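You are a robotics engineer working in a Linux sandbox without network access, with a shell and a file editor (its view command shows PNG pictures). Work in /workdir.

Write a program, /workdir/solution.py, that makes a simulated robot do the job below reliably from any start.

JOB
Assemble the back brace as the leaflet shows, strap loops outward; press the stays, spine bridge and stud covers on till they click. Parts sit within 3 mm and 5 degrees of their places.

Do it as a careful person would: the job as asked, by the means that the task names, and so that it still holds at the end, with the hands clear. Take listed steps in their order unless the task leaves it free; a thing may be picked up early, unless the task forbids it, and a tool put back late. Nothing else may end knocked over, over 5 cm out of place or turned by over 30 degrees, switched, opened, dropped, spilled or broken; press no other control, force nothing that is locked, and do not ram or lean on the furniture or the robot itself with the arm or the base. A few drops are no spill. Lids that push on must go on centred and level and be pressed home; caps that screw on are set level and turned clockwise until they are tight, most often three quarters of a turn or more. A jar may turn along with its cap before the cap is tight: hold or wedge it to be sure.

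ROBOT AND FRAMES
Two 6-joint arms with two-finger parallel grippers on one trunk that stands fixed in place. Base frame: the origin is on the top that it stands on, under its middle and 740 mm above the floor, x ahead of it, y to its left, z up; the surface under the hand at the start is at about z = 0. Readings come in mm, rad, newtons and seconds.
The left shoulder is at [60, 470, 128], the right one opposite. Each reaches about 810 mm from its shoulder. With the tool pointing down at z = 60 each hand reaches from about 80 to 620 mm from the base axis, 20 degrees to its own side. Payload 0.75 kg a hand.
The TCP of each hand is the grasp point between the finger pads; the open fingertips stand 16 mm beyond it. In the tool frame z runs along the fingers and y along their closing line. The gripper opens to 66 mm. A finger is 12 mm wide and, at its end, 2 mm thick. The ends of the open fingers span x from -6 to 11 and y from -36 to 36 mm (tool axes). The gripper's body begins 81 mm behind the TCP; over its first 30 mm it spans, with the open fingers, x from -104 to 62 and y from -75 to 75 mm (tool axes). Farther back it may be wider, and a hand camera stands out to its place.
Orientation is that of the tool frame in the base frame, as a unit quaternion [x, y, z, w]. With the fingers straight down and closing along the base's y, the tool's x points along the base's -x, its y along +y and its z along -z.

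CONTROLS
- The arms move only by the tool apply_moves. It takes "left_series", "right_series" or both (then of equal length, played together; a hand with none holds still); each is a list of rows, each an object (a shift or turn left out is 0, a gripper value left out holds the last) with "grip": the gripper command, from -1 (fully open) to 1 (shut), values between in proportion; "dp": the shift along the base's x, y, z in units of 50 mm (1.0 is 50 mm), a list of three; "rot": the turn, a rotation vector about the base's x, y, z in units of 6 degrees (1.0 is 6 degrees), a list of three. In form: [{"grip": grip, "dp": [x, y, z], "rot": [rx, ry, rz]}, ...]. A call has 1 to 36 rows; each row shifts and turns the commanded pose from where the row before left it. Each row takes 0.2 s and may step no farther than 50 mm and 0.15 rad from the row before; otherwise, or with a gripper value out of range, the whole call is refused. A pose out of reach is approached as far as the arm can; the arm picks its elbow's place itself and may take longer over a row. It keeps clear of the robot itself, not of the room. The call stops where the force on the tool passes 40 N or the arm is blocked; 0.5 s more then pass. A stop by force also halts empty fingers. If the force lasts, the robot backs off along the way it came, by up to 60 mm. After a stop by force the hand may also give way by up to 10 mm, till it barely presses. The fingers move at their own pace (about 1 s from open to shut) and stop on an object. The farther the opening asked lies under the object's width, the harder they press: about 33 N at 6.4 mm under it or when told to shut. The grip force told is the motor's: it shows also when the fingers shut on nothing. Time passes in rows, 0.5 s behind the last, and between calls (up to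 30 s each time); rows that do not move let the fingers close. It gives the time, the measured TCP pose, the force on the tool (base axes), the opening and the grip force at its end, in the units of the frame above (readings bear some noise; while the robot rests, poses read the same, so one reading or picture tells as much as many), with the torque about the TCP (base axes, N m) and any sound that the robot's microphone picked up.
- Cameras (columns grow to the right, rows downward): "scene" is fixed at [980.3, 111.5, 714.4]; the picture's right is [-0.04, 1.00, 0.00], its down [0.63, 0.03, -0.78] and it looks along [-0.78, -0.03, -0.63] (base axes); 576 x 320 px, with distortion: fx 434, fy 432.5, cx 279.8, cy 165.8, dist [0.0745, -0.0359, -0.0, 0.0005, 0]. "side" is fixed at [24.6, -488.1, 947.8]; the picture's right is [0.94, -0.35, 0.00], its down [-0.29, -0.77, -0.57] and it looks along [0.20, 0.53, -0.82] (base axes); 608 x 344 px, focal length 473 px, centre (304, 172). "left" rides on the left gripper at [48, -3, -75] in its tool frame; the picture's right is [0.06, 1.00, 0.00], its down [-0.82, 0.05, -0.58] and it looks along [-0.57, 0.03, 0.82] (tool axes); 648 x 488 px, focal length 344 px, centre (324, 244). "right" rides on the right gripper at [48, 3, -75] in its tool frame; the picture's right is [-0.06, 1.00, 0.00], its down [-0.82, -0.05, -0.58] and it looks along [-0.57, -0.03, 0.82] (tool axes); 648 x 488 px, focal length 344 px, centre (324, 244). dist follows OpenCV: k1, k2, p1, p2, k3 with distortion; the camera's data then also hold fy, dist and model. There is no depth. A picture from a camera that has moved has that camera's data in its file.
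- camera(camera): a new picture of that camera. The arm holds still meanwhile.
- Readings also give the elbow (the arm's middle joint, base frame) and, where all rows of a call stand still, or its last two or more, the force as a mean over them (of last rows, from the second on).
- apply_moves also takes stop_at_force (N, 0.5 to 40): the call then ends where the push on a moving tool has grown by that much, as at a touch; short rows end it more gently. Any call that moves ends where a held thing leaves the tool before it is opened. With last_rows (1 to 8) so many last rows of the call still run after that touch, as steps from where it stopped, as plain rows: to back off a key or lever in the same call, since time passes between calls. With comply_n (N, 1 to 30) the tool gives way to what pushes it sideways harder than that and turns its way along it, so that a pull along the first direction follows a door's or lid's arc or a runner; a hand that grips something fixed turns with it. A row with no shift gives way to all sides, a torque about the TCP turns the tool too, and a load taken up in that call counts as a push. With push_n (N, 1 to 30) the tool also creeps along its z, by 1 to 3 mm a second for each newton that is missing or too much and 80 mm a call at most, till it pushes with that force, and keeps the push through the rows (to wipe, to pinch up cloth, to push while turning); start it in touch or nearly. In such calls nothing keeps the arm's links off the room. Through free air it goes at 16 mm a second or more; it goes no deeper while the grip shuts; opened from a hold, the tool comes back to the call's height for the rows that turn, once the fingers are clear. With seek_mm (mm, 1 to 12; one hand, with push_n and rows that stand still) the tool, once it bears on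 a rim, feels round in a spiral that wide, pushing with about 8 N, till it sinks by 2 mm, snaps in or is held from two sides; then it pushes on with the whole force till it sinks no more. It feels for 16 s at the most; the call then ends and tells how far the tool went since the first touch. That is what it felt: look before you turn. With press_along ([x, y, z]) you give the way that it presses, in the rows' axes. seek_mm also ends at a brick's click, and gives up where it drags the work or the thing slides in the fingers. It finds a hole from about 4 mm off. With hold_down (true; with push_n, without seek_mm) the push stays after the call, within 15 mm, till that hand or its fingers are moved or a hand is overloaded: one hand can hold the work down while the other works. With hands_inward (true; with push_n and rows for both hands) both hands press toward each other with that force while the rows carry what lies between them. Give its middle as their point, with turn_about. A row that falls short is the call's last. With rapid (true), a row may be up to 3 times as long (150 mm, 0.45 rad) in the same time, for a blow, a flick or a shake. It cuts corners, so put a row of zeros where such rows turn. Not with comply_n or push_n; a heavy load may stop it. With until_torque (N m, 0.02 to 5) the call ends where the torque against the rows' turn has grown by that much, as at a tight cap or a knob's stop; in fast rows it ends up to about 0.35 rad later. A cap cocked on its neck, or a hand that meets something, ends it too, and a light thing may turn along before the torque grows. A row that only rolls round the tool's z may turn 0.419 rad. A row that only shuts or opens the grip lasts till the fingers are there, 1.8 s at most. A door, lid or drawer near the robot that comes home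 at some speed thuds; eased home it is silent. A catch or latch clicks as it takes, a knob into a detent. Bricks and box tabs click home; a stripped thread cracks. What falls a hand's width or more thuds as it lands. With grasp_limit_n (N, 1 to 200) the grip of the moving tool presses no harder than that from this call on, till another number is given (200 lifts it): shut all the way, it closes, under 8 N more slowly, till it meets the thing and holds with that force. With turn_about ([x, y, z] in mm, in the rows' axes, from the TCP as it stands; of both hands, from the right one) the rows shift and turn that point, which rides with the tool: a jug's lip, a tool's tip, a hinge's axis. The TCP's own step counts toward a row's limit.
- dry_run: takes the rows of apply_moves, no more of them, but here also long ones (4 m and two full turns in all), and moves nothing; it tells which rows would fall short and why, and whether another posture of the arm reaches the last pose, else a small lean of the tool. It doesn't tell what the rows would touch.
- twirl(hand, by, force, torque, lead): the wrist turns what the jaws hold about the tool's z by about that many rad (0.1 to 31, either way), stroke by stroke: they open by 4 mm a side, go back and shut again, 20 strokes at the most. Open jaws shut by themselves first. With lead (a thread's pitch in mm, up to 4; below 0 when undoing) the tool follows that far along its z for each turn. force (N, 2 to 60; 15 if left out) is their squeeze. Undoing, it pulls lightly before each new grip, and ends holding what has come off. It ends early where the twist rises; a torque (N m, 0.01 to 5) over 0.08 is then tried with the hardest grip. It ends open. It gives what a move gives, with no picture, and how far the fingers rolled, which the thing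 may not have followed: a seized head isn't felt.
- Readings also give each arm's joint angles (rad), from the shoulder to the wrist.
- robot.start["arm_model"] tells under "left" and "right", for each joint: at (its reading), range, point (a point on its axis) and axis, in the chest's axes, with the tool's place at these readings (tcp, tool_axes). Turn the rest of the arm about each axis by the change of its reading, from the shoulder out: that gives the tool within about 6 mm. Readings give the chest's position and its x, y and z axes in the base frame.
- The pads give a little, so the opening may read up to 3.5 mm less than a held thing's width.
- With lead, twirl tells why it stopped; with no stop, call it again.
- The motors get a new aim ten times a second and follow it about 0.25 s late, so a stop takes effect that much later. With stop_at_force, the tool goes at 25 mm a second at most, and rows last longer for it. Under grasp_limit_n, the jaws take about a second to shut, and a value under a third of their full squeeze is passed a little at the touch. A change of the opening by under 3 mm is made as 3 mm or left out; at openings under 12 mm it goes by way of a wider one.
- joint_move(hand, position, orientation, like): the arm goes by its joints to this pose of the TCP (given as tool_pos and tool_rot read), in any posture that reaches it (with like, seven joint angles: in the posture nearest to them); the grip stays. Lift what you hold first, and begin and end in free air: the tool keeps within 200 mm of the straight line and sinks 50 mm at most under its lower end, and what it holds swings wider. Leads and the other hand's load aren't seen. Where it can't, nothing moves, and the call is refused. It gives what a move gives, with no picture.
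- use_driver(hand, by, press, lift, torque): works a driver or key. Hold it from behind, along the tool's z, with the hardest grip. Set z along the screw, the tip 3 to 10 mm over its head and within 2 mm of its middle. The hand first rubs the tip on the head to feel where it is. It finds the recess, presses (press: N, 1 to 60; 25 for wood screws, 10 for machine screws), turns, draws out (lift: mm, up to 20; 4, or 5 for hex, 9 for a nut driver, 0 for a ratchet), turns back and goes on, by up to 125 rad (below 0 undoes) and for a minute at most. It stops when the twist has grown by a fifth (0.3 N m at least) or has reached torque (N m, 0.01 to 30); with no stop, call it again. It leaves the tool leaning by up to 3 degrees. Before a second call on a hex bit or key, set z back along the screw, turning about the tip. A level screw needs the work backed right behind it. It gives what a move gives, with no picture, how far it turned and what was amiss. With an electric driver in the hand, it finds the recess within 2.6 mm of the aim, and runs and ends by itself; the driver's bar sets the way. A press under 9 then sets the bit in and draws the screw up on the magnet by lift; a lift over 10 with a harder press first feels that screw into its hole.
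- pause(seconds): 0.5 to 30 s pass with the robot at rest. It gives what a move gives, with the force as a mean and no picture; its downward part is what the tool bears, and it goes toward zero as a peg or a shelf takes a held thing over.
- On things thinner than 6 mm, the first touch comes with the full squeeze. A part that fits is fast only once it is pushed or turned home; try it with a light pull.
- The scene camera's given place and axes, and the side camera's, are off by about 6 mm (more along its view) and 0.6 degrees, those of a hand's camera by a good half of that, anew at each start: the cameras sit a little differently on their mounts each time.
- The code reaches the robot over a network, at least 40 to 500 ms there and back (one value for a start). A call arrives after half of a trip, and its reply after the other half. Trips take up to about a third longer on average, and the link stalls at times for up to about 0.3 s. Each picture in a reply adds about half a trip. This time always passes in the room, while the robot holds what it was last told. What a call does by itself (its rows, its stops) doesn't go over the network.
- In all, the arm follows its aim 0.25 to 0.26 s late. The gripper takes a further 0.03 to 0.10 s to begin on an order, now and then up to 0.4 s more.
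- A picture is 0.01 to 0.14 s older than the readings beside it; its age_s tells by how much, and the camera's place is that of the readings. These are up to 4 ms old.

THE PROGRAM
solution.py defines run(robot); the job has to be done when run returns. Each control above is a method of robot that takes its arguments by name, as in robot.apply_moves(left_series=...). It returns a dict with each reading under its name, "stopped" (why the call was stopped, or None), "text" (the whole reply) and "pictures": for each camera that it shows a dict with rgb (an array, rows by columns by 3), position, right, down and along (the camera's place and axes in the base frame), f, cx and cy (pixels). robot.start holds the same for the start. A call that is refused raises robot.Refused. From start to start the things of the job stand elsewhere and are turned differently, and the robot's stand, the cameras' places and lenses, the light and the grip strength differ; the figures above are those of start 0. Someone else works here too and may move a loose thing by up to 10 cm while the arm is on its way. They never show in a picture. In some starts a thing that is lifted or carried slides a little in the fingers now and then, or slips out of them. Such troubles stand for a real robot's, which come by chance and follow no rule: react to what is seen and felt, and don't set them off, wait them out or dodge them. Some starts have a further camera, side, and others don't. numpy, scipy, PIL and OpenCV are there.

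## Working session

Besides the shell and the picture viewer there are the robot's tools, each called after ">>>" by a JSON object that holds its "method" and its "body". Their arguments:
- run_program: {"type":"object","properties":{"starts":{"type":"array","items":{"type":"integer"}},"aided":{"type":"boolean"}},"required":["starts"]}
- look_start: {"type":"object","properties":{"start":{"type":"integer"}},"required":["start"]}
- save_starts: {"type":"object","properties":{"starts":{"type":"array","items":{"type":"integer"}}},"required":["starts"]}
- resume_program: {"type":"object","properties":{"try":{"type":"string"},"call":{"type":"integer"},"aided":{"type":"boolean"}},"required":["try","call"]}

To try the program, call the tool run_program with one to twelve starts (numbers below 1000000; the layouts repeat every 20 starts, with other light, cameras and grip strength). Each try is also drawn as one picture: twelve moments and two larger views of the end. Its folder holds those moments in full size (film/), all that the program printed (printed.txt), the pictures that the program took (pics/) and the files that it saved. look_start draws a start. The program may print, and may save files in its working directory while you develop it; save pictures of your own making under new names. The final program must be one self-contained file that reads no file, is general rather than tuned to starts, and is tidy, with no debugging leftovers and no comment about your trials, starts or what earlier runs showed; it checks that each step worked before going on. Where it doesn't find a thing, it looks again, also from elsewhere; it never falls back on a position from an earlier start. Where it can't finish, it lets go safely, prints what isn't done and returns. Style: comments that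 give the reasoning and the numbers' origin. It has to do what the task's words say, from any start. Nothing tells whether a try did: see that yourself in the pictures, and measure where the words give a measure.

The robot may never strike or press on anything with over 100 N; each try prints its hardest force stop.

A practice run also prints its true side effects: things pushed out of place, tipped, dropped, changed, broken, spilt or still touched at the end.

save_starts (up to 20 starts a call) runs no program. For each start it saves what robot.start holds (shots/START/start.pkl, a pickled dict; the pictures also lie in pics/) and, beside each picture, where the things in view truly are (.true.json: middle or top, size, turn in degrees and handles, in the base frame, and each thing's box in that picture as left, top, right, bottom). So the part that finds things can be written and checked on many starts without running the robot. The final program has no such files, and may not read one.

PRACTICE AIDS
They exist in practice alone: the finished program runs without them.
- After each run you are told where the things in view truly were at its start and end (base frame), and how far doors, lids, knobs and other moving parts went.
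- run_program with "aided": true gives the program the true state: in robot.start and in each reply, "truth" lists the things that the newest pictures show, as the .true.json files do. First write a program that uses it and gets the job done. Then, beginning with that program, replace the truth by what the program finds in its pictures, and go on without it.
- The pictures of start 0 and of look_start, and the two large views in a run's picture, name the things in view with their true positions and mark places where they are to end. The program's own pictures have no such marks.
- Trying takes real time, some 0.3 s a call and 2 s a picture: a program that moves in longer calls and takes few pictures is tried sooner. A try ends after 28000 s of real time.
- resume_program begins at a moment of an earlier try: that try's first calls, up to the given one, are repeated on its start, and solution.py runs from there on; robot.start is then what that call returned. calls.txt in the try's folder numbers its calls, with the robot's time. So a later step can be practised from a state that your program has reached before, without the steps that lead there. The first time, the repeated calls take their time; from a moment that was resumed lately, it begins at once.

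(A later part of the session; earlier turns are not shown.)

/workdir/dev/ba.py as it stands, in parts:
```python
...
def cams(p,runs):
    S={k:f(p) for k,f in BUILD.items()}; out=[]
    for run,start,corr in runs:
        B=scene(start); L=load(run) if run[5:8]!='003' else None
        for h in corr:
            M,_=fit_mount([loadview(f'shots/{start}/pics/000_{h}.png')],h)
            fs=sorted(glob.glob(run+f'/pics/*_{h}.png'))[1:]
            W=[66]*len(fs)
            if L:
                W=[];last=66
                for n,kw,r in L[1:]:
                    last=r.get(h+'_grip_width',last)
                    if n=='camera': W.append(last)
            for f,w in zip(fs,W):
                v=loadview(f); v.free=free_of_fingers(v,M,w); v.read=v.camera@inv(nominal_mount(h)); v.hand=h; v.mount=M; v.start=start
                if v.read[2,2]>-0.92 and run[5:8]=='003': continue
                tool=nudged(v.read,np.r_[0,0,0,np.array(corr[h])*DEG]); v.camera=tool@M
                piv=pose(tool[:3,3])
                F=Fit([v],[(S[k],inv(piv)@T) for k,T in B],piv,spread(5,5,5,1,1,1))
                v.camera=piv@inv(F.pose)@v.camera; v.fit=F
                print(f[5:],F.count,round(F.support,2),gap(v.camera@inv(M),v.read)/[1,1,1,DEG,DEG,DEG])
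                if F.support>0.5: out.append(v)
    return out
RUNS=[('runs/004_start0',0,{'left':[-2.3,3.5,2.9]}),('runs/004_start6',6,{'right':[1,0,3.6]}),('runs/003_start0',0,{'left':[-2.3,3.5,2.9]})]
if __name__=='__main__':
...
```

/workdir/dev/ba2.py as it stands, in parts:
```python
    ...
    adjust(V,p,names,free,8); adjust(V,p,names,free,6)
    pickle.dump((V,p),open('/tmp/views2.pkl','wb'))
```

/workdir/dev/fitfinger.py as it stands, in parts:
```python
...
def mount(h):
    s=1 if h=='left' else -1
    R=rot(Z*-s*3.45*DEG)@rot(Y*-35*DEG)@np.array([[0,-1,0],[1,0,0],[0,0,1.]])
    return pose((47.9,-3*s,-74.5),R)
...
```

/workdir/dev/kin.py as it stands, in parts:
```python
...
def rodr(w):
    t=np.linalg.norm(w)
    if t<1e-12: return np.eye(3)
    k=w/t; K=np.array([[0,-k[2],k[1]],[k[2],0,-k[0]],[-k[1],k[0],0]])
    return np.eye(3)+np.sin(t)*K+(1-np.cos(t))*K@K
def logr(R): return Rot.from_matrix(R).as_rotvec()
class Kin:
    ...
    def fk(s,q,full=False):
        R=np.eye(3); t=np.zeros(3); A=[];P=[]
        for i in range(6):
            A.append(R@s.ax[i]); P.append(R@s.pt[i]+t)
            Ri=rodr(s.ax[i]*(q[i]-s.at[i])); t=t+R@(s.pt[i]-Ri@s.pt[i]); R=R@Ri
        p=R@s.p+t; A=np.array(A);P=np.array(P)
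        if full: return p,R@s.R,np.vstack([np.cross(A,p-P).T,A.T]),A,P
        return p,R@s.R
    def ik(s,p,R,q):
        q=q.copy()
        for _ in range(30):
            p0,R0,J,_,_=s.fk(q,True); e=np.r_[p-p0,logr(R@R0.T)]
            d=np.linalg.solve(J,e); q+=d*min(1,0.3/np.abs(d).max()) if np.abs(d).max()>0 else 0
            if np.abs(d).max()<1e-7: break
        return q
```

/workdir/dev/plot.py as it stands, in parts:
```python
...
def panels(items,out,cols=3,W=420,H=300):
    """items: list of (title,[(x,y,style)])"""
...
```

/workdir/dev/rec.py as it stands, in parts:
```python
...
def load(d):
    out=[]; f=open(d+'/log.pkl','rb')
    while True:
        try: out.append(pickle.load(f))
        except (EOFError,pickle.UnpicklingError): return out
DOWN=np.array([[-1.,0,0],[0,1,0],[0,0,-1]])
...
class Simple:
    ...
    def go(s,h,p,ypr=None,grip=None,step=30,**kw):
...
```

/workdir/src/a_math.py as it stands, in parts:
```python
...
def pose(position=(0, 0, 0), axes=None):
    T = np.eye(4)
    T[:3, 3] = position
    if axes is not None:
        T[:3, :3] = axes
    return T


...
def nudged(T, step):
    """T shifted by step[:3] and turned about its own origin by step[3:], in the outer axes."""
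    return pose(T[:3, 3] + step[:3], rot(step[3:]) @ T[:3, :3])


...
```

View /tmp/m2.png

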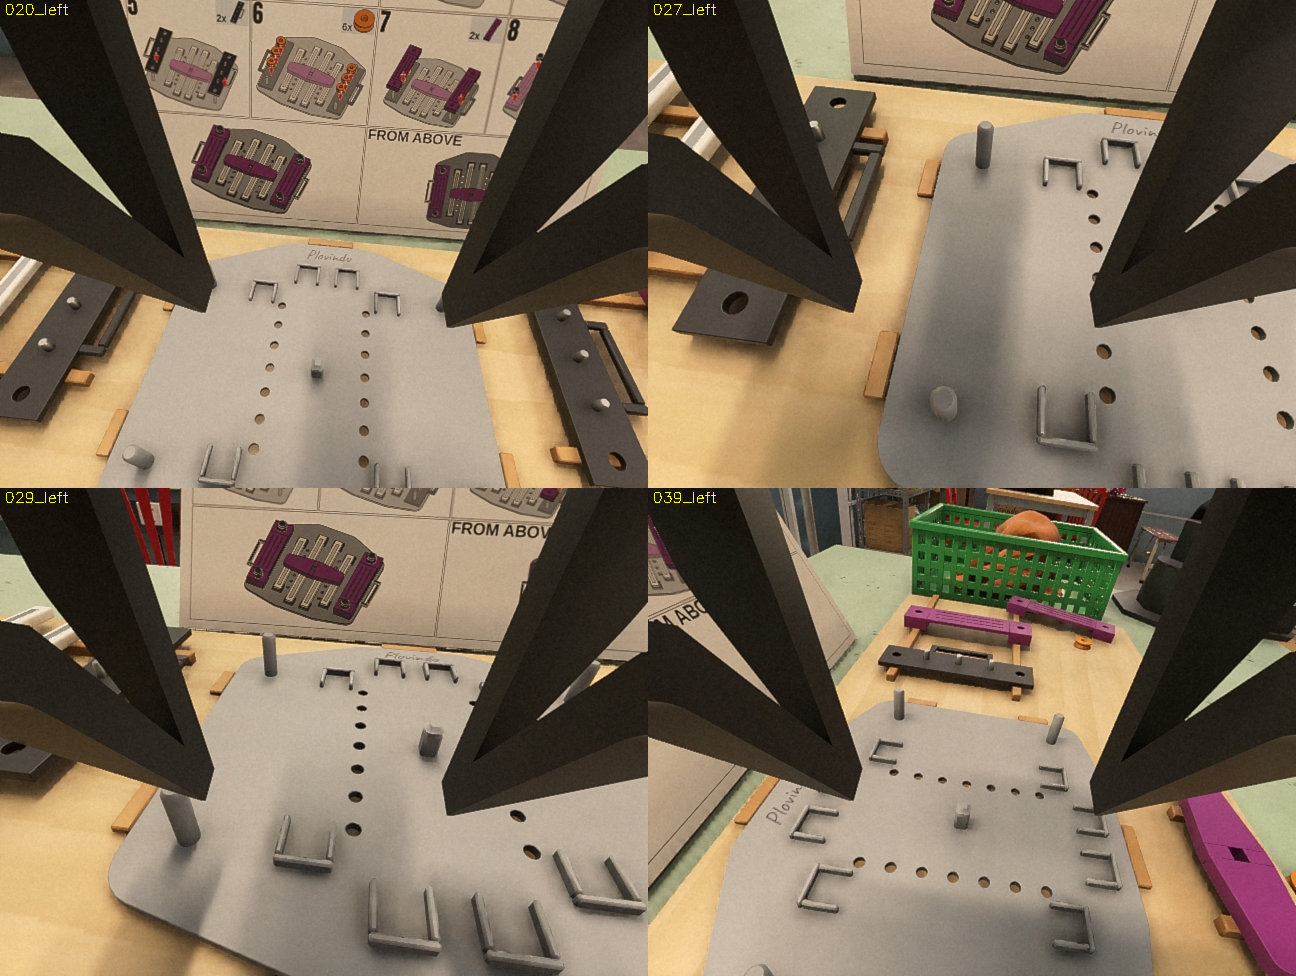

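```bash
cd /workdir && ls -la /tmp/*.pkl; cat > dev/kfit.py <<'EOF'
from ba import *
from kin import Kin
from scipy.optimize import least_squares
V,p=pickle.load(open('/tmp/views2.pkl','rb'))
print({k:round(v,2) for k,v in p.items()})
for run,start,h in(('004_start0',0,'left'),('004_start6',6,'right')):
    st=pickle.load(open(f'shots/{start}/start.pkl','rb')); K=Kin(st['arm_model'][h])
    vs=[v for v in V if run in v.path]
    q=K.at.copy(); Q=[]
    L=load('runs/'+run); qs=[];last=None
    for n,kw,r in L[1:]:
        last=r.get(h+'_joint angles',last)
        if n=='camera': qs.append(np.array(last)[[0,1,3,4,5,6]])
    fs=sorted(glob.glob('runs/'+run+f'/pics/*_{h}.png'))[1:]
    Q=[K.ik(v.read[:3,3],v.read[:3,:3],qs[fs.index(v.path)]) for v in vs]
    def tau(q):
        p_,R,J,A,P=K.fk(q,True)
        m=[((P[1]+P[2])/2,0.9,1),((P[2]+P[4])/2,0.9,2),(p_-R[:,2]*120,0.7,5)]
        t=np.zeros(6)
        for c,w,last in m:
            for i in range(last+1): t[i]+=A[i]@np.cross(c-P[i],[0,0,-9.81*w])/1000
        return t
    TAU=[tau(q) for q in Q]
    def res(x,mode):
        out=[]
        for v,q,t in zip(vs,Q,TAU):
            dq=x[:6]+x[6:12]*t*('s' in mode)+np.sign(t)*x[24:30]*('b' in mode)
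            pp,R=K.fk(q+dq); T=pose(pp,R)
            if 'w' in mode: T=nudged(np.eye(4),x[12:18])@T
            else: T=pose(x[12:15])@T
            C=T@v.mount@nudged(np.eye(4),x[18:24]*('m' in mode))
            # compare at the point looked at
            look=pose((0,0,110))
            out.append(gap(C@look,v.camera@look)/[.2,.2,.2,.1*DEG,.1*DEG,.1*DEG])
        return np.r_[np.concatenate(out),x/np.array([.05]*6+[.02]*6+[3]*3+[.01]*3+[.5]*3+[.005]*3+[.02]*6)]
    for mode in('','s','sm','smw','smwb'):
        r=least_squares(res,np.zeros(30),args=(mode,),loss='soft_l1',x_scale='jac')
        e=r.fun[:-30].reshape(-1,6)*[.2,.2,.2,.1,.1,.1]
        print(run,mode,'rms',np.sqrt((e**2).mean(0)),'dq',r.x[:6]/DEG,'c',r.x[6:12]/DEG,'w',r.x[12:15],r.x[15:18]/DEG,'m',r.x[18:21],r.x[21:24]/DEG,'b',r.x[24:]/DEG)
    for v,a,q in zip(vs,e,Q): print(v.path[-12:],a,q)
EOF
python dev/kfit.py
```

```text
-rw-r--r-- 1 agent agent      5035 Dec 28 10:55 /tmp/pnp0.pkl
-rw-r--r-- 1 agent agent 475662384 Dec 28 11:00 /tmp/views.pkl
-rw-r--r-- 1 agent agent 333977641 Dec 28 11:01 /tmp/views2.pkl
{'pz': np.float64(3.49), 'hole': np.float64(2.83), 'px0': np.float64(-97.98), 'py0': np.float64(39.53), 'px1': np.float64(-81.9), 'py1': np.float64(111.95), 'px2': np.float64(77.85), 'py2': np.float64(111.95), 'pr2': np.float64(16.29), 'px3': np.float64(112.38), 'py3': np.float64(33.69), 'pr': np.float64(15.94), 'pr0': 30.0, 'pr3': 30.0, 'sx': 60.0, 'sy': 90.0, 'sr': 3.5, 'sh': 25.0, 'post': 3.5, 'posth': 14.0, 'cl': np.float64(72.73), 'cw': np.float64(17.83), 'ct': np.float64(4.3), 'chx': np.float64(59.87), 'chr': np.float64(4.5), 'pinx': np.float64(30.96), 'pinr': np.float64(2.33), 'pinh': np.float64(13.59), 'lw': np.float64(33.95), 'll': np.float64(31.89), 'lz0': np.float64(0.84), 'lz1': np.float64(3.52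), 'lb': np.float64(6.04), 'lg': np.float64(5.97), 'vl': np.float64(70.54), 'vw': np.float64(17.17), 'vh': np.float64(16.16), 'vb': np.float64(47.81), 'vhr': np.float64(3.95), 'vhx': np.float64(58.3), 'vrw': np.float64(16.71), 'vrh': np.float64(16.44), 'vrt': np.float64(12.71), 'bl': np.float64(57.7), 'bw': np.float64(17.75), 'be': np.float64(11.74), 'bf': np.float64(4.2), 'bh': np.float64(8.68), 'bs': np.float64(4.33), 'br': np.float64(5.77), 'ur': np.float64(9.88), 'uh': np.float64(9.34), 'uhr': np.float64(5.07), 'kr': np.float64(9.25), 'kh': np.float64(6.74), 'kt': np.float64(7.19), 'kh2': np.float64(9.44), 'sl': np.float64(83.76), 'ss': np.float64(63.59), 'sw': np.float64(6.78), 'st': np.float64(6.86), 'sb': np.float64(-0.11), 'stw': 3.5, 'stl': 6.0}
004_start0  rms [0.42 0.51 1.33 0.23 0.26 0.08] dq [-1.33 -0.48  0.02  4.14  0.65  0.43] c [-0. -0.  0. -0.  0. -0.] w [ 2.1  -5.17 -3.08] [0. 0. 0.] m [0. 0. 0.] [0. 0. 0.] b [0. 0. 0. 0. 0. 0.]
004_start0 s rms [0.41 0.5  1.32 0.22 0.26 0.08] dq [-1.34 -0.79  0.3   4.15  0.64  0.43] c [-0.    0.04 -0.07 -0.62 -0.31 -0.  ] w [ 2.08 -5.27 -3.04] [0. 0. 0.] m [0. 0. 0.] [0. 0. 0.] b [0. 0. 0. 0. 0. 0.]
004_start0 sm rms [0.27 0.33 1.31 0.23 0.21 0.08] dq [-1.27 -0.41  0.    4.14  0.6   0.48] c [-0.    0.02 -0.01 -0.12  0.06 -0.  ] w [ 2.19 -4.45 -1.71] [-0. -0. -0.] m [0.08 0.12 0.27] [-0.08 -0.15 -0.14] b [0. 0. 0. 0. 0. 0.]
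004_start0 smw rms [0.28 0.33 1.34 0.19 0.17 0.08] dq [-1.49  0.35 -0.09  4.03  0.57  0.53] c [-0.    0.01  0.    0.08  0.1  -0.  ] w [ 0.58 -5.23  3.01] [-0.57 -0.31 -0.24] m [0.07 0.06 0.46] [-0.04 -0.14 -0.13] b [0. 0. 0. 0. 0. 0.]
004_start0 smwb rms [0.27 0.33 1.34 0.19 0.17 0.07] dq [-1.49  0.31 -0.09  4.03  0.56  0.53] c [-0.    0.01  0.    0.14  0.3   0.  ] w [ 0.58 -5.17  2.99] [-0.56 -0.31 -0.24] m [0.07 0.07 0.45] [-0.04 -0.14 -0.13] b [-0.    0.05 -0.01 -0.01 -0.01 -0.02]
005_left.png [-0.01  0.11 -0.1  -0.03 -0.04  0.02] [1.03 0.41 1.41 0.   1.33 1.04]
020_left.png [-0.05  0.25 -0.15 -0.05 -0.02 -0.04] [ 1.03  0.48  1.07 -0.15  1.51  1.03]
022_left.png [ 0.04 -0.04 -0.   -0.    0.01 -0.04] [ 0.94  0.48  1.2  -0.21  1.33  0.98]
024_left.png [ 0.28 -0.04 -0.05  0.01  0.05  0.01] [0.77 0.46 1.36 0.   1.32 0.78]
027_left.png [-0.09  0.04  0.1   0.02  0.02  0.06] [0.85 0.37 1.59 0.   1.19 0.85]
029_left.png [ 0.27 -0.21 -0.01  0.03 -0.   -0.06] [ 1.11  0.35  1.69 -0.38  0.98  1.3 ]
031_left.png [-0.14 -0.09 -0.11 -0.06 -0.04 -0.03] [ 0.98  0.5   1.4  -0.33  1.07  1.12]
034_left.png [ 0.17  0.22  0.09 -0.04  0.01 -0.04] [ 0.75  0.34  1.61  0.03  1.04 -0.04]
037_left.png [ 0.08  0.    0.27 -0.01 -0.02 -0.03] [ 0.7   0.37  1.54  0.17  1.15 -0.94]
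039_left.png [ 0.15  0.16  0.28  0.01  0.01 -0.04] [ 0.76  0.37  1.46  0.22  1.19 -0.89]
041_left.png [-0.11  0.01  0.17  0.03  0.03  0.  ] [ 0.6   0.45  1.48  0.35  1.06 -1.12]
044_left.png [-0.1   0.   -0.27 -0.02 -0.03  0.01] [ 0.82  0.4   1.54  0.02  1.23 -0.76]
046_left.png [ 0.02  0.03  0.07 -0.03 -0.07  0.03] [ 0.82  0.55  1.18  0.01  1.46 -1.54]
049_left.png [-0.18  0.1  -0.04  0.01 -0.09 -0.01] [ 0.79  0.61  1.07 -0.    1.51 -2.35]
051_left.png [ 0.08  0.17  0.36 -0.09 -0.15  0.01] [ 0.77  0.52  1.32 -0.13  1.24 -2.34]
053_left.png [-0.21 -0.08  0.07 -0.03 -0.12 -0.02] [ 0.93  0.44  1.51 -0.23  1.11 -2.13]
055_left.png [-0.36  0.    0.39 -0.   -0.11 -0.03] [ 0.95  0.44  1.3  -0.22  1.32 -2.14]
058_left.png [-0.09  0.06 -0.27 -0.01 -0.01 -0.  ] [ 0.85  0.51  1.27  0.02  1.4  -0.74]
061_left.png [0.01 0.04 0.02 0.03 0.06 0.04] [0.85 0.48 1.3  0.   1.37 0.84]
063_left.png [ 0.12 -0.51 -0.31  0.44  0.17  0.11] [ 0.85  0.48  1.3  -0.01  1.38  1.64]
066_left.png [-0.07 -0.56  0.09  0.27 -0.05 -0.1 ] [0.81 0.41 1.43 0.1  1.21 2.35]
068_left.png [-0.65 -1.47 -7.24  0.9   0.17  0.32] [ 0.76  0.39  1.52 -0.02  1.26  2.33]
070_left.png [-0.03 -0.1  -0.24  0.07 -0.01  0.05] [ 0.99  0.3   1.43 -0.01  1.45  1.52]
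073_left.png [ 0.36 -0.16  0.19 -0.05  0.04 -0.  ] [ 1.13  0.39  1.36 -0.01  1.39  1.14]
075_left.png [-0.03  0.1  -0.23 -0.01 -0.06  0.  ] [ 1.17  0.4   1.49 -0.01  1.23  1.17]
078_left.png [-0.13  0.29  0.37  0.05  0.04 -0.04] [ 1.07  0.29  1.65  0.12  1.08 -0.55]
080_left.png [ 1.02 -0.09 -0.2   0.09  0.84 -0.1 ] [ 1.12  0.35  1.51  0.    1.34 -2.02]
083_left.png [-0.11 -0.18  0.49 -0.07  0.21  0.08] [ 1.12  0.34  1.53  0.02  1.3  -0.46]
085_left.png [ 0.17  0.13 -0.1  -0.   -0.01  0.  ] [ 1.25  0.31  1.28 -0.01  1.57  1.25]
089_left.png [ 0.13  0.13 -0.1   0.02  0.04 -0.01] [ 0.87  0.33  1.54 -0.16  1.18  0.92]
004_start6  rms [0.32 0.23 0.44 0.18 0.19 0.07] dq [-0.16 -0.47  0.33  0.66 -0.65 -4.12] c [-0. -0.  0. -0. -0.  0.] w [-0.43 -8.62 -1.89] [0. 0. 0.] m [0. 0. 0.] [0. 0. 0.] b [0. 0. 0. 0. 0. 0.]
004_start6 s rms [0.29 0.25 0.41 0.18 0.19 0.07] dq [-0.16 -0.9   0.62  0.66 -0.66 -4.12] c [ 0.    0.05 -0.06 -0.18  0.3   0.  ] w [-0.27 -8.33 -2.14] [0. 0. 0.] m [0. 0. 0.] [0. 0. 0.] b [0. 0. 0. 0. 0. 0.]
004_start6 sm rms [0.21 0.25 0.4  0.15 0.12 0.07] dq [-0.13 -0.76  0.67  0.65 -0.66 -4.09] c [-0.    0.04 -0.08  0.15  0.49  0.  ] w [-0.11 -8.46 -1.42] [-0. -0.  0.] m [-0.13 -0.01  0.19] [-0.07  0.14  0.11] b [0. 0. 0. 0. 0. 0.]
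004_start6 smw rms [0.17 0.2  0.26 0.14 0.11 0.06] dq [ 0.03 -0.21  0.1   0.43 -0.7  -3.98] c [-0.    0.    0.06  0.14  0.45  0.  ] w [ 0.02 -8.12  1.75] [ 0.27  0.11 -0.1 ] m [-0.14 -0.2   0.38] [-0.07  0.11  0.1 ] b [0. 0. 0. 0. 0. 0.]
004_start6 smwb rms [0.16 0.2  0.26 0.14 0.11 0.05] dq [ 0.02 -0.17  0.05  0.42 -0.68 -4.01] c [-0.    0.    0.07  0.28 -0.24  0.  ] w [-0.02 -8.01  1.82] [ 0.28  0.11 -0.11] m [-0.15 -0.25  0.39] [-0.06  0.11  0.1 ] b [ 0.   -0.03  0.01 -0.02  0.03  0.02]
05_right.png [-0.22 -0.15  0.09  0.04 -0.03  0.06] [ 1.03  0.39  1.43 -0.01  1.33  1.03]
19_right.png [-0.08 -0.03  0.1  -0.04 -0.02  0.04] [ 1.03  0.47  1.08 -0.15  1.51  1.02]
21_right.png [-0.4   0.15 -0.09 -0.01  0.01  0.  ] [ 0.93  0.47  1.21 -0.21  1.32  0.97]
24_right.png [-0.13 -0.07  0.04  0.04  0.03  0.06] [ 0.77  0.45  1.39 -0.01  1.31  0.77]
26_right.png [ 0.03 -0.24 -0.16  0.05  0.    0.  ] [ 0.85  0.36  1.6  -0.01  1.19  0.84]
28_right.png [-0.04  0.02  0.12  0.01 -0.04 -0.03] [ 1.1   0.34  1.7  -0.38  0.98  1.29]
30_right.png [-0.12  0.22  0.09  0.09 -0.05 -0.01] [ 0.98  0.49  1.41 -0.34  1.06  1.11]
33_right.png [-0.03 -0.01  0.12 -0.02  0.01 -0.03] [ 0.75  0.34  1.61  0.02  1.03 -0.04]
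35_right.png [ 0.02  0.08  0.11 -0.   -0.01  0.05] [ 0.69  0.36  1.56  0.17  1.14 -0.95]
37_right.png [-0.09  0.02 -0.02  0.01  0.05  0.  ] [ 0.75  0.35  1.49  0.22  1.18 -0.89]
39_right.png [ 0.03  0.2   0.18  0.01 -0.01  0.03] [ 0.59  0.44  1.49  0.35  1.06 -1.14]
42_right.png [ 0.18 -0.21 -0.27 -0.07 -0.03  0.04] [ 0.82  0.39  1.55  0.02  1.23 -0.76]
44_right.png [-0.19 -0.1  -0.06  0.01 -0.06  0.09] [ 0.81  0.53  1.21  0.02  1.44 -1.55]
46_right.png [ 0.   -0.13 -0.02  0.05 -0.08  0.09] [ 0.79  0.59  1.1   0.    1.5  -2.36]
49_right.png [ 0.1  -0.01  0.05  0.06 -0.08  0.  ] [ 0.76  0.51  1.33 -0.12  1.23 -2.36]
53_right.png [-0.23 -0.06 -0.   -0.06 -0.07 -0.01] [ 0.95  0.42  1.32 -0.21  1.31 -2.15]
56_right.png [ 0.05  0.05 -0.26 -0.02 -0.02 -0.07] [ 0.84  0.49  1.29  0.02  1.39 -0.75]
58_right.png [-0.1   0.15 -0.25 -0.06  0.04 -0.01] [ 0.84  0.47  1.32 -0.    1.37  0.84]
61_right.png [ 0.03  0.09  0.14 -0.1   0.15 -0.09] [ 0.84  0.47  1.32 -0.02  1.38  1.63]
63_right.png [-0.06 -0.    0.06 -0.07  0.08 -0.08] [0.81 0.41 1.43 0.1  1.22 2.34]
65_right.png [ 0.05 -0.16 -0.13 -0.12  0.04 -0.06] [ 0.75  0.38  1.52 -0.02  1.26  2.33]
68_right.png [ 0.05 -0.03 -0.14  0.02 -0.01  0.01] [ 0.98  0.28  1.46 -0.02  1.44  1.52]
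70_right.png [0.1  0.12 0.36 0.04 0.09 0.05] [ 1.12  0.38  1.37 -0.01  1.4   1.13]
72_right.png [ 0.34 -0.13 -0.88  0.03 -0.19 -0.04] [ 1.16  0.4   1.5  -0.01  1.24  1.16]
75_right.png [ 0.03 -0.6   0.33  0.6   0.07  0.05] [ 1.06  0.28  1.66  0.12  1.08 -0.55]
77_right.png [ 0.45  0.39 -0.37  0.04  0.47 -0.03] [ 1.11  0.33  1.53  0.01  1.33 -2.03]
80_right.png [ 0.12  0.5   0.57 -0.39  0.11 -0.11] [ 1.11  0.32  1.55  0.02  1.3  -0.47]
82_right.png [ 0.08  0.13 -0.1  -0.02 -0.    0.03] [ 1.25  0.29  1.29 -0.01  1.58  1.24]
86_right.png [ 0.07 -0.08 -0.04  0.02  0.05 -0.03] [ 0.86  0.3   1.58 -0.14  1.13  0.9 ]
```

```bash
cd /workdir && cat dev/plot.py && cat > /tmp/h.py <<'EOF'
import sys,pickle; sys.path.insert(0,'dev')
from rec import *; from kin import *
from plot import *
np.set_printoptions(precision=1,suppress=True,linewidth=200)
for run,h in(('runs/004_start0','left'),):
    L=load(run); st=L[0][2]; K=Kin(st['arm_model'][h])
    p=np.array(st[h+'_tool_pos']); R=DOWN.copy(); q=K.at.copy(); qc=q.copy(); R0=Rot.from_quat(st[h+'_tool_rot']).as_matrix()
    out=[]
    for n,kw,r in L[1:]:
        if n=='camera': continue
        for row in kw.get(h+'_series',[]):
            p=p+50*np.array(row.get('dp',[0,0,0])); R=rodr(np.radians(6)*np.array(row.get('rot',[0,0,0.])))@R
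        qn=K.ik(np.array(r[h+'_tool_pos']),Rot.from_quat(r[h+'_tool_rot']).as_matrix(),np.array(r[h+'_joint angles'])[IDX])
        qcn=K.ik(p,R,qn); J=K.fk(qn,True)[2]
        tau=J.T@np.r_[np.array(r[h+'_force'])/1000,r[h+'_ft_torque']]
        out.append((qn-q,qcn-qc,qn-qcn,tau,qn)); q=qn; qc=qcn
    O=np.array(out)
    for o in O[-40:]: print(o[1]*1000,o[0]*1000,o[2]*1000,o[3]*10)
    for i in range(6):
        s=slice(-62,None); a=np.polyfit(O[s,2,i],O[s,3,i],1); print(i,a,np.std(O[s,3,i]-np.polyval(a,O[s,2,i]))*10)
EOF
python /tmp/h.py
```

```text
import numpy as np, cv2
def panels(items,out,cols=3,W=420,H=300):
    """items: list of (title,[(x,y,style)])"""
    ims=[];C=[(200,0,0),(0,0,220),(0,150,0),(150,0,150),(0,140,200),(90,90,90)]
    for title,ser in items:
        im=np.full((H,W,3),255,np.uint8)
        X=np.concatenate([np.asarray(s[0],float) for s in ser]);Y=np.concatenate([np.asarray(s[1],float) for s in ser])
        x0,x1,y0,y1=X.min(),X.max(),Y.min(),Y.max(); x1+=1e-9;y1+=1e-9
        f=lambda x,y:(int(45+(x-x0)/(x1-x0)*(W-55)),int(H-22-(y-y0)/(y1-y0)*(H-45)))
        if y0<0<y1: cv2.line(im,f(x0,0),f(x1,0),(200,200,200))
        if x0<0<x1: cv2.line(im,f(0,y0),f(0,y1),(200,200,200))
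        for k,s in enumerate(ser):
            P=[f(a,b) for a,b in zip(s[0],s[1])]
            for p in P: cv2.circle(im,p,2,C[k%6],-1)
            if len(s)>2: cv2.polylines(im,[np.array(P)],False,C[k%6])
        for t,p in((title,(50,14)),('%.3g'%y1,(2,28)),('%.3g'%y0,(2,H-22)),('%.3g'%x0,(45,H-6)),('%.3g'%x1,(W-45,H-6))): cv2.putText(im,t,p,0,0.42,(0,0,0))
        cv2.rectangle(im,(0,0),(W-1,H-1),(150,150,150)); ims.append(im)
    while len(ims)%cols: ims.append(np.full((H,W,3),255,np.uint8))
    cv2.imwrite(out,np.vstack([np.hstack(ims[r:r+cols]) for r in range(0,len(ims),cols)]))
[  2.8 -29.2  60.6  17.5 -75.3  -7.6] [  0.  -30.1  64.3  12.8 -77.3  -5.5] [  2.6  25.7 -25.9  -1.6  33.9  -0.5] [  2.1   1.3 -15.3  -0.2 -10.9   0.3]
[  1.2  12.3 -39.4  -8.3  45.4  19.2] [ -0.    0.8 -19.   -4.3  40.7  10. ] [ 1.4 14.2 -5.6  2.4 29.3 -9.7] [-3.5 11.3 14.2 -0.5  5.  -0.7]
[ -2.8   9.  -19.9  -5.7  52.2  -9.5] [  0.4  -0.8 -16.8  -6.   45.2  -3.6] [ 4.5  4.4 -2.5  2.1 22.2 -3.8] [-0.8  7.6 15.7  1.2  7.3  0.3]
[  7.2 -14.6  26.1 -13.  -57.   19.1] [ -0.3  -0.6   8.3  -7.3 -45.2   7.7] [ -3.   18.4 -20.3   7.9  34.  -15.2] [  1.8   1.  -13.6  -0.4  -9.9  -0.7]
[  1.3 -28.5  96.3  19.8 -72.   -9.2] [  0.5 -20.4  97.6  10.7 -78.5   0.4] [ -3.8  26.6 -19.   -1.2  27.5  -5.6] [ -2.8  -0.  -14.9  -2.6 -10.   -0.3]
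[  5.9  33.8 -97.6 -36.8  65.8   9.4] [  3.2  10.  -81.1 -23.7  60.9  -0.5] [ -6.6   2.8  -2.5  12.   22.5 -15.5] [-6.3  2.6 14.7 -1.1  9.4  0.2]
[  3.3  14.8 -16.8  25.4  12.6  19.2] [  6.7  14.8 -18.6  15.4  15.5  19.8] [ -3.2   2.8  -4.3   2.   25.4 -14.9] [-7.6  3.9 18.8 -2.8 11.8 -0.8]
[-24.2  42.6 -64.6  19.2  19.4 -42.8] [-13.9  41.  -60.3  16.7  14.  -27.9] [ 7.1  1.1  0.  -0.5 20.  -0. ] [ 2.2  6.5 19.4  2.2 11.1  0.5]
[  8.9 -75.5  98.8  -4.2 -42.6  -5.3] [  1.2 -52.4  79.7  -1.8 -33.5  -6.6] [ -0.7  24.3 -19.1   1.9  29.1  -1.3] [  1.5   4.5 -10.9   0.5  -9.6   0.6]
[ -3.9 -23.5  34.7 -19.   -1.9   0.3] [ -0.2 -23.6  34.9 -11.5  -2.   -3.1] [  3.1  24.2 -18.8   9.5  29.   -4.7] [  4.4  -0.8 -13.3   1.9  -8.6   0.7]
[ 17.6  34.5 -25.5 -43.6 -31.2  36.5] [ 10.9  11.   -8.7 -40.5 -30.8  22.8] [ -3.6   0.7  -2.1  12.6  29.4 -18.4] [-1.9  6.6 20.   0.9 11.5 -0.1]
[ 11.5  -7.8 -16.7  27.8  52.6  33.4] [ 13.9   0.8 -17.3  15.2  50.6  38.9] [ -1.3   9.3  -2.7   0.1  27.4 -12.9] [-0.4  9.3 16.7  0.2  7.3 -0.9]
[ -4.2  20.4 -20.9 -15.5  14.2 -46.4] [  0.7  12.  -18.  -13.9   9.6 -31.7] [ 3.7  0.9  0.2  1.7 22.8  1.8] [-2.5  3.2 14.8  1.2  9.   0.5]
[-15.1  10.6 -17.8  44.1  22.4 -62.1] [-12.7   8.1 -15.6  46.   17.9 -68.6] [ 6.  -1.6  2.4  3.6 18.3 -4.7] [-2.5  6.3 17.3  0.   9.4  0.4]
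[ -5.5 -35.9  65.  -12.3 -55.6  87.3] [ -0.3 -12.9  49.3 -12.5 -46.5  79.8] [ 11.2  21.4 -13.4   3.5  27.5 -12.2] [  6.4  -0.3 -15.1   1.8 -10.6  -0.3]
[  1.8  12.7 -26.3  -1.6  -7.3 -30.4] [ -0.7  -0.9 -14.5  -1.   -5.5 -17.1] [ 8.7  7.8 -1.5  4.1 29.3  1.1] [2.4 4.3 9.  2.6 5.  0.8]
[  1.9  33.6 -53.   -8.6  85.4   5.5] [ -0.4  24.7 -49.8  -4.9  75.8  -1.8] [ 6.4 -1.2  1.7  7.8 19.6 -6.1] [-3.1  8.2 20.2  0.8 10.9  0.2]
[ 17.5 -30.1  72.6   4.5 -97.8  19.1] [  7.8   1.9  42.4   0.1 -80.7  10.7] [ -3.2  30.8 -28.4   3.3  36.8 -14.5] [  3.7   2.3 -12.   -0.4  -9.2  -0.7]
[ -4.    6.5 -30.5  -7.4  25.1  43.2] [ 1.5 -1.7 -3.5 -4.9  8.5 40.5] [  2.2  22.6  -1.4   5.8  20.2 -17.2] [ 4.2  7.1  3.7  1.6 -0.7 -0.9]
[ -2.5  15.4 -37.5  21.   67.6 -74.2] [  0.1  -0.9 -35.6  15.9  65.8 -54.8] [ 4.8  6.3  0.4  0.8 18.5  2.2] [-0.4  4.2 12.9  0.5  7.1  0.5]
[-29.2  18.5 -25.6  42.7   4.6 -41.6] [-27.   17.  -28.4  40.8   8.5 -41.4] [ 6.9  4.8 -2.4 -1.1 22.4  2.4] [-1.9  5.5 20.8  0.7 12.9  0.7]
[ 22.6 -21.   35.6 -30.1 -22.9  24.1] [ 15.7   0.4  16.2 -22.8 -16.4  10.9] [  0.1  26.2 -21.9   6.3  29.  -10.7] [  0.5  -0.3 -13.9  -0.8 -10.   -0.6]
[ -8.6 -18.5  19.9  -4.1 -45.3   8.3] [  0.1 -15.6  18.   -4.1 -43.2   8.2] [  8.8  29.2 -23.7   6.3  31.1 -10.8] [ -0.7  -2.8 -18.9  -1.6 -12.1  -0.3]
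[ -1.3  -6.3  12.7  -5.3   2.6 -58.1] [  0.2 -12.   19.2  -8.   -4.5 -40.3] [ 10.3  23.5 -17.2   3.7  24.    6.9] [  0.    1.4 -13.5  -0.1 -10.3   0.6]
[ 12.2  16.9 -26.    1.1  20.2  82.4] [-0.2  0.4 -9.2  0.2 22.  54. ] [ -2.    7.   -0.4   2.7  25.9 -21.5] [-3.4  7.  15.9 -1.2  8.2 -0.6]
[-14.9  -1.8  -6.3  11.7  -2.4 -41.3] [ -6.   -0.3  -6.3  11.2  -2.8 -18.1] [ 7.   8.5 -0.4  2.3 25.5  1.7] [-0.4  4.2 12.1  0.4  7.3  0.7]
[  1.    7.4  16.1 -32.6  -4.9  12.1] [ -0.7   0.    4.9 -28.3 -11.3   0.2] [  5.2   1.1 -11.5   6.6  19.1 -10.1] [ 0.6 -6.2 -6.2  0.1 -1.6 -0.3]
[ -0.1 -30.6  35.3  27.7 -36.3   2.8] [  0.2  -9.3  31.3  20.4 -30.8   2.2] [  5.5  22.4 -15.6  -0.7  24.6 -10.7] [  5.4  -1.7 -17.8  -0.  -11.9  -0.6]
[ -2.4  18.2 -41.6  -3.7  28.4  -4.5] [ -0.3  -0.3 -29.    1.2  26.5  -0.2] [ 7.6  3.9 -3.   4.2 22.7 -6.4] [ 3.1  5.2 16.   2.1  8.7 -0.2]
[ 13.7  20.3 -10.5 -16.6   8.3  52.5] [  4.4  20.  -11.3 -17.1   7.3  46.7] [ -1.7   3.6  -3.8   3.6  21.7 -12.2] [-2.3  3.1 17.  -0.2 10.7 -0.5]
[  2.9 -42.8  55.6   7.1 -33.3   5.4] [  3.1 -17.6  37.2   3.9 -22.5   6.5] [ -1.5  28.8 -22.2   0.4  32.5 -11.1] [  2.5   1.  -17.   -0.9 -12.1  -0.8]
[-30.2  74.7 -92.9   5.   44.7 -63.9] [-18.5  45.5 -66.8   4.   31.1 -51.5] [10.2 -0.4  4.  -0.6 18.9  1.3] [-3.5  4.9 18.5 -0.3 11.3  0.1]
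[ 21.  -56.9  80.6 -23.  -37.6  68.6] [  9.7 -27.   52.3 -17.3 -22.5  55.3] [ -1.2  29.5 -24.3   5.2  34.  -12. ] [  2.5  -2.5 -18.5   0.1 -11.8  -0.2]
[ 11.7   0.9 -16.8   0.2  21.9 -38.3] [ 12.4  -5.2   2.4  -4.6   8.4 -20.9] [-0.5 23.4 -5.2  0.4 20.5  5.4] [-4.6  7.4 -0.5 -1.  -4.   0.6]
[-11.8 -18.2 -13.6  18.7  52.1 -29.2] [ -1.1 -18.9  -5.8  15.8  49.7 -32. ] [10.2 22.7  2.6 -2.5 18.1  2.7] [ 2.2 13.1  5.2  1.5 -3.   0.3]
[-15.6  24.8 -32.1  17.   -3.6 -29.1] [-16.8  15.  -49.5  17.6   8.9 -31.2] [  9.1  12.9 -14.7  -1.9  30.7   0.6] [ 2.3  1.3 12.5  1.2  8.9  0.2]
[ 30.9   9.2  45.2  -9.9 -43.4  55.6] [ 20.6   1.4  35.4  -4.2 -40.1  42.8] [ -1.1   5.1 -24.5   3.8  33.9 -12.3] [-3.7 -7.6 -7.6 -2.3 -1.9 -0.7]
[ 0.  0. -0. -0.  0.  0.] [ 0.   1.2  3.9  0.1 -2.2  0.5] [ -1.1   6.3 -20.6   3.9  31.7 -11.8] [-1.9 -6.6 -1.9 -0.7  1.6  0.1]
[ 0.  0. -0. -0.  0.  0.] [ 0.6  1.3  0.9 -1.4 -0.6 -0.8] [ -0.5   7.5 -19.7   2.5  31.1 -12.6] [ 2.1  0.8  3.4  0.8  2.4 -0.6]
[ 0. -0.  0. -0. -0.  0.] [ 2.8  2.7  0.9 -1.4  1.2  3.5] [  2.3  10.2 -18.8   1.1  32.3  -9.1] [ 1.4 -0.1  3.3  0.5  2.7 -0.3]
0 [22.8 -0. ] 2.8049691415870246
1 [-7.8  0.4] 4.177242338476127
2 [125.    1.6] 7.213449745676782
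3 [0.2 0. ] 1.2062615278902504
4 [-81.6   2.2] 8.139461180699938
5 [6.8 0. ] 0.31768184416877643
```

```bash
cd /workdir && cat > solution.py <<'EOF'
import sys; sys.path.insert(0,'/workdir/dev')
from rec import *; from kin import *
def run(robot):
    S=Simple(robot); h='left'; K=Kin(robot.start['arm_model'][h])
    S.go(h,[380,140,90],[0,10,0])
    p,R=S.cmd[h]; q=K.ik(p,R,K.at.copy()); out=[]
    def send(qs,tag):
        nonlocal p,R,q
        rows=[]
        for q in qs:
            p2,R2=K.fk(q); rows.append({'dp':list((p2-p)/50),'rot':list(logr(R2@R.T)/np.radians(6))}); p,R=p2,R2
        r=S.robot.apply_moves(left_series=rows)
        qr=K.ik(np.array(r[h+'_tool_pos']),Rot.from_quat(r[h+'_tool_rot']).as_matrix(),q)
        out.append((tag,q.copy(),qr,np.array(r[h+'_joint angles'])[IDX],r['t'],np.r_[r[h+'_force'],r[h+'_ft_torque']]))
    q0=q.copy(); d=np.array([1,1,-1,1,1,1.])*1e-3
    for s in(1,-1,1):
        for i in range(30): send([q+s*d*1.7],'ramp')
    for k in range(4):
        for s in(-1,1):
            n=[1,3,8,20][k]; a=q.copy(); send([a+s*d*60*(i+1)/n for i in range(n)],'step%d'%n)
            for i in range(2): send([q],'hold')
    rng=np.random.default_rng(0); hw=np.array([7,16,15,6,6,11])*1e-3
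    for k in range(16):
        t=q0+rng.normal(size=6)*0.02; n=[12,24][k%2]
        send([t+hw*1.6*(1-i/n)*(-1)**(i//(1+k//8)) for i in range(n+1)],'dither%d'%(n+k//8))
    pickle.dump(out,open('out.pkl','wb'))
EOF
```

```text
(no output)
```

>>> {"method": "run_program", "body": {"starts": [0]}}

```text
start 0: the program crashed; ended at 138 s after 119 calls; force stops 0; side effects: none; picture: runs/005_start0/film.png
truly, at the start (base frame, mm): pulley carrier middle [405.0, -128.0, 24.0], turned -90.0 degrees; lace pulley middle [171.0, 56.0, 4.0], turned 90.0 degrees; lace pulley middle [262.0, -242.0, 13.0], turned -96.0 degrees; lace pulley middle [116.0, -140.0, 4.0], turned -172.0 degrees; pulley cover middle [405.0, -215.0, 24.0], turned -90.0 degrees; pulley carrier middle [405.0, 222.0, 24.0], turned -90.0 degrees; lace pulley middle [190.0, -180.0, 13.0], turned 22.0 degrees; lace pulley middle [207.0, -47.0, 13.0], turned 158.0 degrees; lace pulley middle [123.0, -76.0, 4.0], turned -83.0 degrees; pulley cover middle [287.0, -298.0, 20.0], turned -103.0 degrees; short stay middle [405.0, 376.0, 21.0], turned -90.0 degrees; long stay middle [405.0, 420.0, 21.0], turned -90.0 degrees; long stay middle [405.0, 332.0, 21.0], turned -90.0 degrees; short stay middle [405.0, 288.0, 21.0], turned -90.0 degrees; stud cover middle [153.0, 215.0, 6.0], turned 79.0 degrees; stud cover middle [291.0, 339.0, 15.0], turned -84.0 degrees
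truly, at the end (base frame, mm): pulley carrier middle [405.0, -128.0, 24.0], turned -90.0 degrees; lace pulley middle [171.0, 56.0, 4.0], turned 90.0 degrees; lace pulley middle [262.0, -242.0, 13.0], turned -96.0 degrees; lace pulley middle [116.0, -140.0, 4.0], turned -172.0 degrees; pulley cover middle [405.0, -215.0, 24.0], turned -90.0 degrees; pulley carrier middle [405.0, 222.0, 24.0], turned -90.0 degrees; lace pulley middle [190.0, -180.0, 13.0], turned 22.0 degrees; lace pulley middle [207.0, -47.0, 13.0], turned 158.0 degrees; lace pulley middle [123.0, -76.0, 4.0], turned -83.0 degrees; pulley cover middle [287.0, -298.0, 20.0], turned -103.0 degrees; short stay middle [405.0, 376.0, 21.0], turned -90.0 degrees; long stay middle [405.0, 420.0, 21.0], turned -90.0 degrees; long stay middle [405.0, 332.0, 21.0], turned -90.0 degrees; short stay middle [405.0, 288.0, 21.0], turned -90.0 degrees; stud cover middle [153.0, 215.0, 6.0], turned 79.0 degrees; stud cover middle [291.0, 339.0, 15.0], turned -84.0 degrees
Traceback (most recent call last):
  File "solution.py", line 25, in run
    send([t+hw*1.6*(1-i/n)*(-1)**(i//(1+k//8)) for i in range(n+1)],'dither%d'%(n+k//8))
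    ~~~~^^^^^^^^^^^^^^^^^^^^^^^^^^^^^^^^^^^^^^^^^^^^^^^^^^^^^^^^^^^^^^^^^^^^^^^^^^^^^^^^
  File "solution.py", line 12, in send
    r=S.robot.apply_moves(left_series=rows)
  File "/workdir/dev/rec.py", line 15, in call
    r=f(**kw); s._put(name,kw,r); return r
Refused: row 1 steps farther than a row can; nothing moved
```

```bash
cd /workdir && cat > dev/replay.py <<'EOF'
from rec import *; from kin import *
def joints(run,h):
    L=load(run); st=L[0][2]; K=Kin(st['arm_model'][h])
    p=np.array(st[h+'_tool_pos']); R=DOWN.copy(); out=[]
    for n,kw,r in L[1:]:
        if n=='camera': continue
        for row in kw.get(h+'_series',[]):
            p=p+50*np.array(row.get('dp',[0,0,0])); R=rodr(np.radians(6)*np.array(row.get('rot',[0,0,0.])))@R
        qn=K.ik(np.array(r[h+'_tool_pos']),Rot.from_quat(r[h+'_tool_rot']).as_matrix(),np.array(r[h+'_joint angles'])[IDX])
        out.append((K.ik(p,R,qn),qn,np.r_[r[h+'_force'],r[h+'_ft_torque']]))
    return np.array(out),K
EOF
cat > /tmp/h.py <<'EOF'
import sys; sys.path.insert(0,'dev')
from replay import *; from plot import *
np.set_printoptions(precision=1,suppress=True,linewidth=200)
O,K=joints('runs/005_start0','left')
O[:,:2]-=O[0,0]; O[:,:2]*=1000
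panels([('j%d'%i,[(O[:91,0,i],O[:91,1,i],1)]) for i in range(6)],'/tmp/a.png')
for o in O[90:]: print(o[0],o[1]-o[0])
EOF
python /tmp/h.py
```

```text
[ 51.8  50.6 -50.5  50.1  51.   51.7] [ -3.2  -0.6  -2.9  -2.9  23.7 -11.3]
[-9.1 -8.9  8.9 -8.8 -9.  -9.1] [  6.8  20.9 -13.1   6.7  29.9   2.1]
[-9.1 -8.9  8.9 -8.8 -9.  -9.1] [ 5.7 18.  -8.4  7.8 23.5 -0.8]
[-9.1 -8.9  8.9 -8.8 -9.  -9.1] [ 6.3 18.5 -9.1  6.4 25.4  0.2]
[ 51.8  50.6 -50.5  50.1  51.   51.7] [  2.7  -5.    9.7  -1.7  17.1 -11.2]
[ 51.8  50.6 -50.5  50.1  51.   51.7] [ 2.8 -3.1  7.2 -1.3 20.7 -5.4]
[ 51.8  50.6 -50.5  50.1  51.   51.7] [ 2.9 -2.4  6.1 -1.3 21.1 -5.3]
[-9.1 -8.9  8.9 -8.8 -9.  -9.1] [  3.2  23.3 -19.8   8.8  28.9  -8.6]
[-9.1 -8.9  8.9 -8.8 -9.  -9.1] [  3.   23.  -19.4   8.9  28.6 -10.8]
[-9.1 -8.9  8.9 -8.8 -9.  -9.1] [  2.8  22.7 -19.    8.9  28.4 -11. ]
[ 51.8  50.6 -50.5  50.1  51.   51.7] [ -3.3   1.7  -5.4   0.8  26.2 -14.8]
[ 51.8  50.6 -50.5  50.1  51.   51.7] [ -3.    2.2  -6.2   0.7  26.5 -14.6]
[ 51.8  50.6 -50.5  50.1  51.   51.7] [ -2.9   2.8  -7.4   0.8  27.2 -14.6]
[-9.1 -8.9  8.9 -8.8 -9.  -9.1] [  3.4  24.  -23.8  10.9  33.2 -11.8]
[-9.1 -8.9  8.9 -8.8 -9.  -9.1] [  3.   24.  -23.7  10.9  33.1 -12.1]
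[-9.1 -8.9  8.9 -8.8 -9.  -9.1] [  2.7  23.4 -23.2  11.   33.1 -12.4]
[ 51.8  50.6 -50.5  50.1  51.   51.7] [-1.8 -2.5  0.2 -3.1 22.8 -7.6]
[ 51.8  50.6 -50.5  50.1  51.   51.7] [-1.7 -1.8 -0.9 -3.1 23.3 -7.6]
[ 51.8  50.6 -50.5  50.1  51.   51.7] [-1.5 -1.7 -1.5 -3.1 23.7 -7.5]
[-9.1 -8.9  8.9 -8.8 -9.  -9.1] [  4.6  22.  -17.1   9.8  26.3  -5.3]
[-9.1 -8.9  8.9 -8.8 -9.  -9.1] [  4.4  21.7 -16.7   9.8  26.1  -5.4]
[-9.1 -8.9  8.9 -8.8 -9.  -9.1] [  4.3  21.4 -16.6   9.8  26.3  -5.6]
[ 51.8  50.6 -50.5  50.1  51.   51.7] [-2.5 -4.9 -0.7 -6.4 23.6 -9.3]
[ 51.8  50.6 -50.5  50.1  51.   51.7] [-2.4 -4.6 -1.2 -6.5 23.9 -7.1]
[ 51.8  50.6 -50.5  50.1  51.   51.7] [-2.2 -4.2 -1.3 -6.4 23.7 -9. ]
[  2.6  -2.5  12.7   1.9 -10.7   7.4] [ 0.9  9.4 -7.7  3.7 24.8 -5. ]
[ 26.   19.  -13.8 -25.5 -12.8   1.1] [ -1.6   9.3 -10.3   4.2  33.6  -9.8]
[-46.6  -4.4 -24.5 -14.6 -11.3  -6.3] [ -2.1   6.9  -9.2   6.3  29.6 -11. ]
```

View /tmp/a.png

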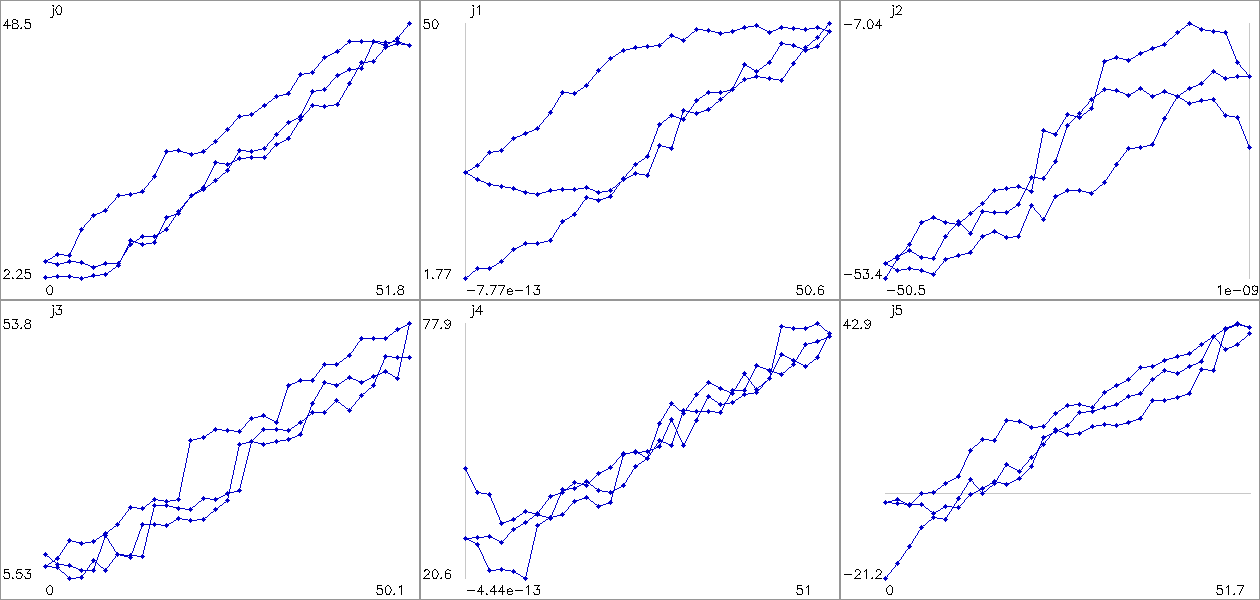

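```bash
cd /workdir && cat > /tmp/h.py <<'EOF'
import sys; sys.path.insert(0,'dev')
from replay import *; from plot import *
np.set_printoptions(precision=1,suppress=True,linewidth=200)
O,K=joints('runs/005_start0','left')
E=[];C=[]
for qc,qr,f in O:
    pc,Rc=K.fk(qc); pr,Rr=K.fk(qr); E.append(np.r_[pr-pc,logr(Rr@Rc.T)*1000]); C.append(np.r_[pc-K.fk(O[0,0])[0],logr(Rc@K.fk(O[0,0])[1].T)*1000])
E=np.array(E);C=np.array(C); n=np.arange(len(E))
print(C[1],C[30])
D=(O[:,1]-O[:,0])*1000
panels([('e%s'%'xyzXYZ'[i],[(n,E[:,i],1)]) for i in range(6)]+[('j%d'%i,[(n,D[:,i],1)]) for i in range(6)],'/tmp/a.png',H=230)
EOF
python /tmp/h.py
```

```text
[-0.7 -0.8 -0.3 -0.   2.2  0.8] [-22.4 -23.3 -10.1   3.1  67.2  23.1]
```

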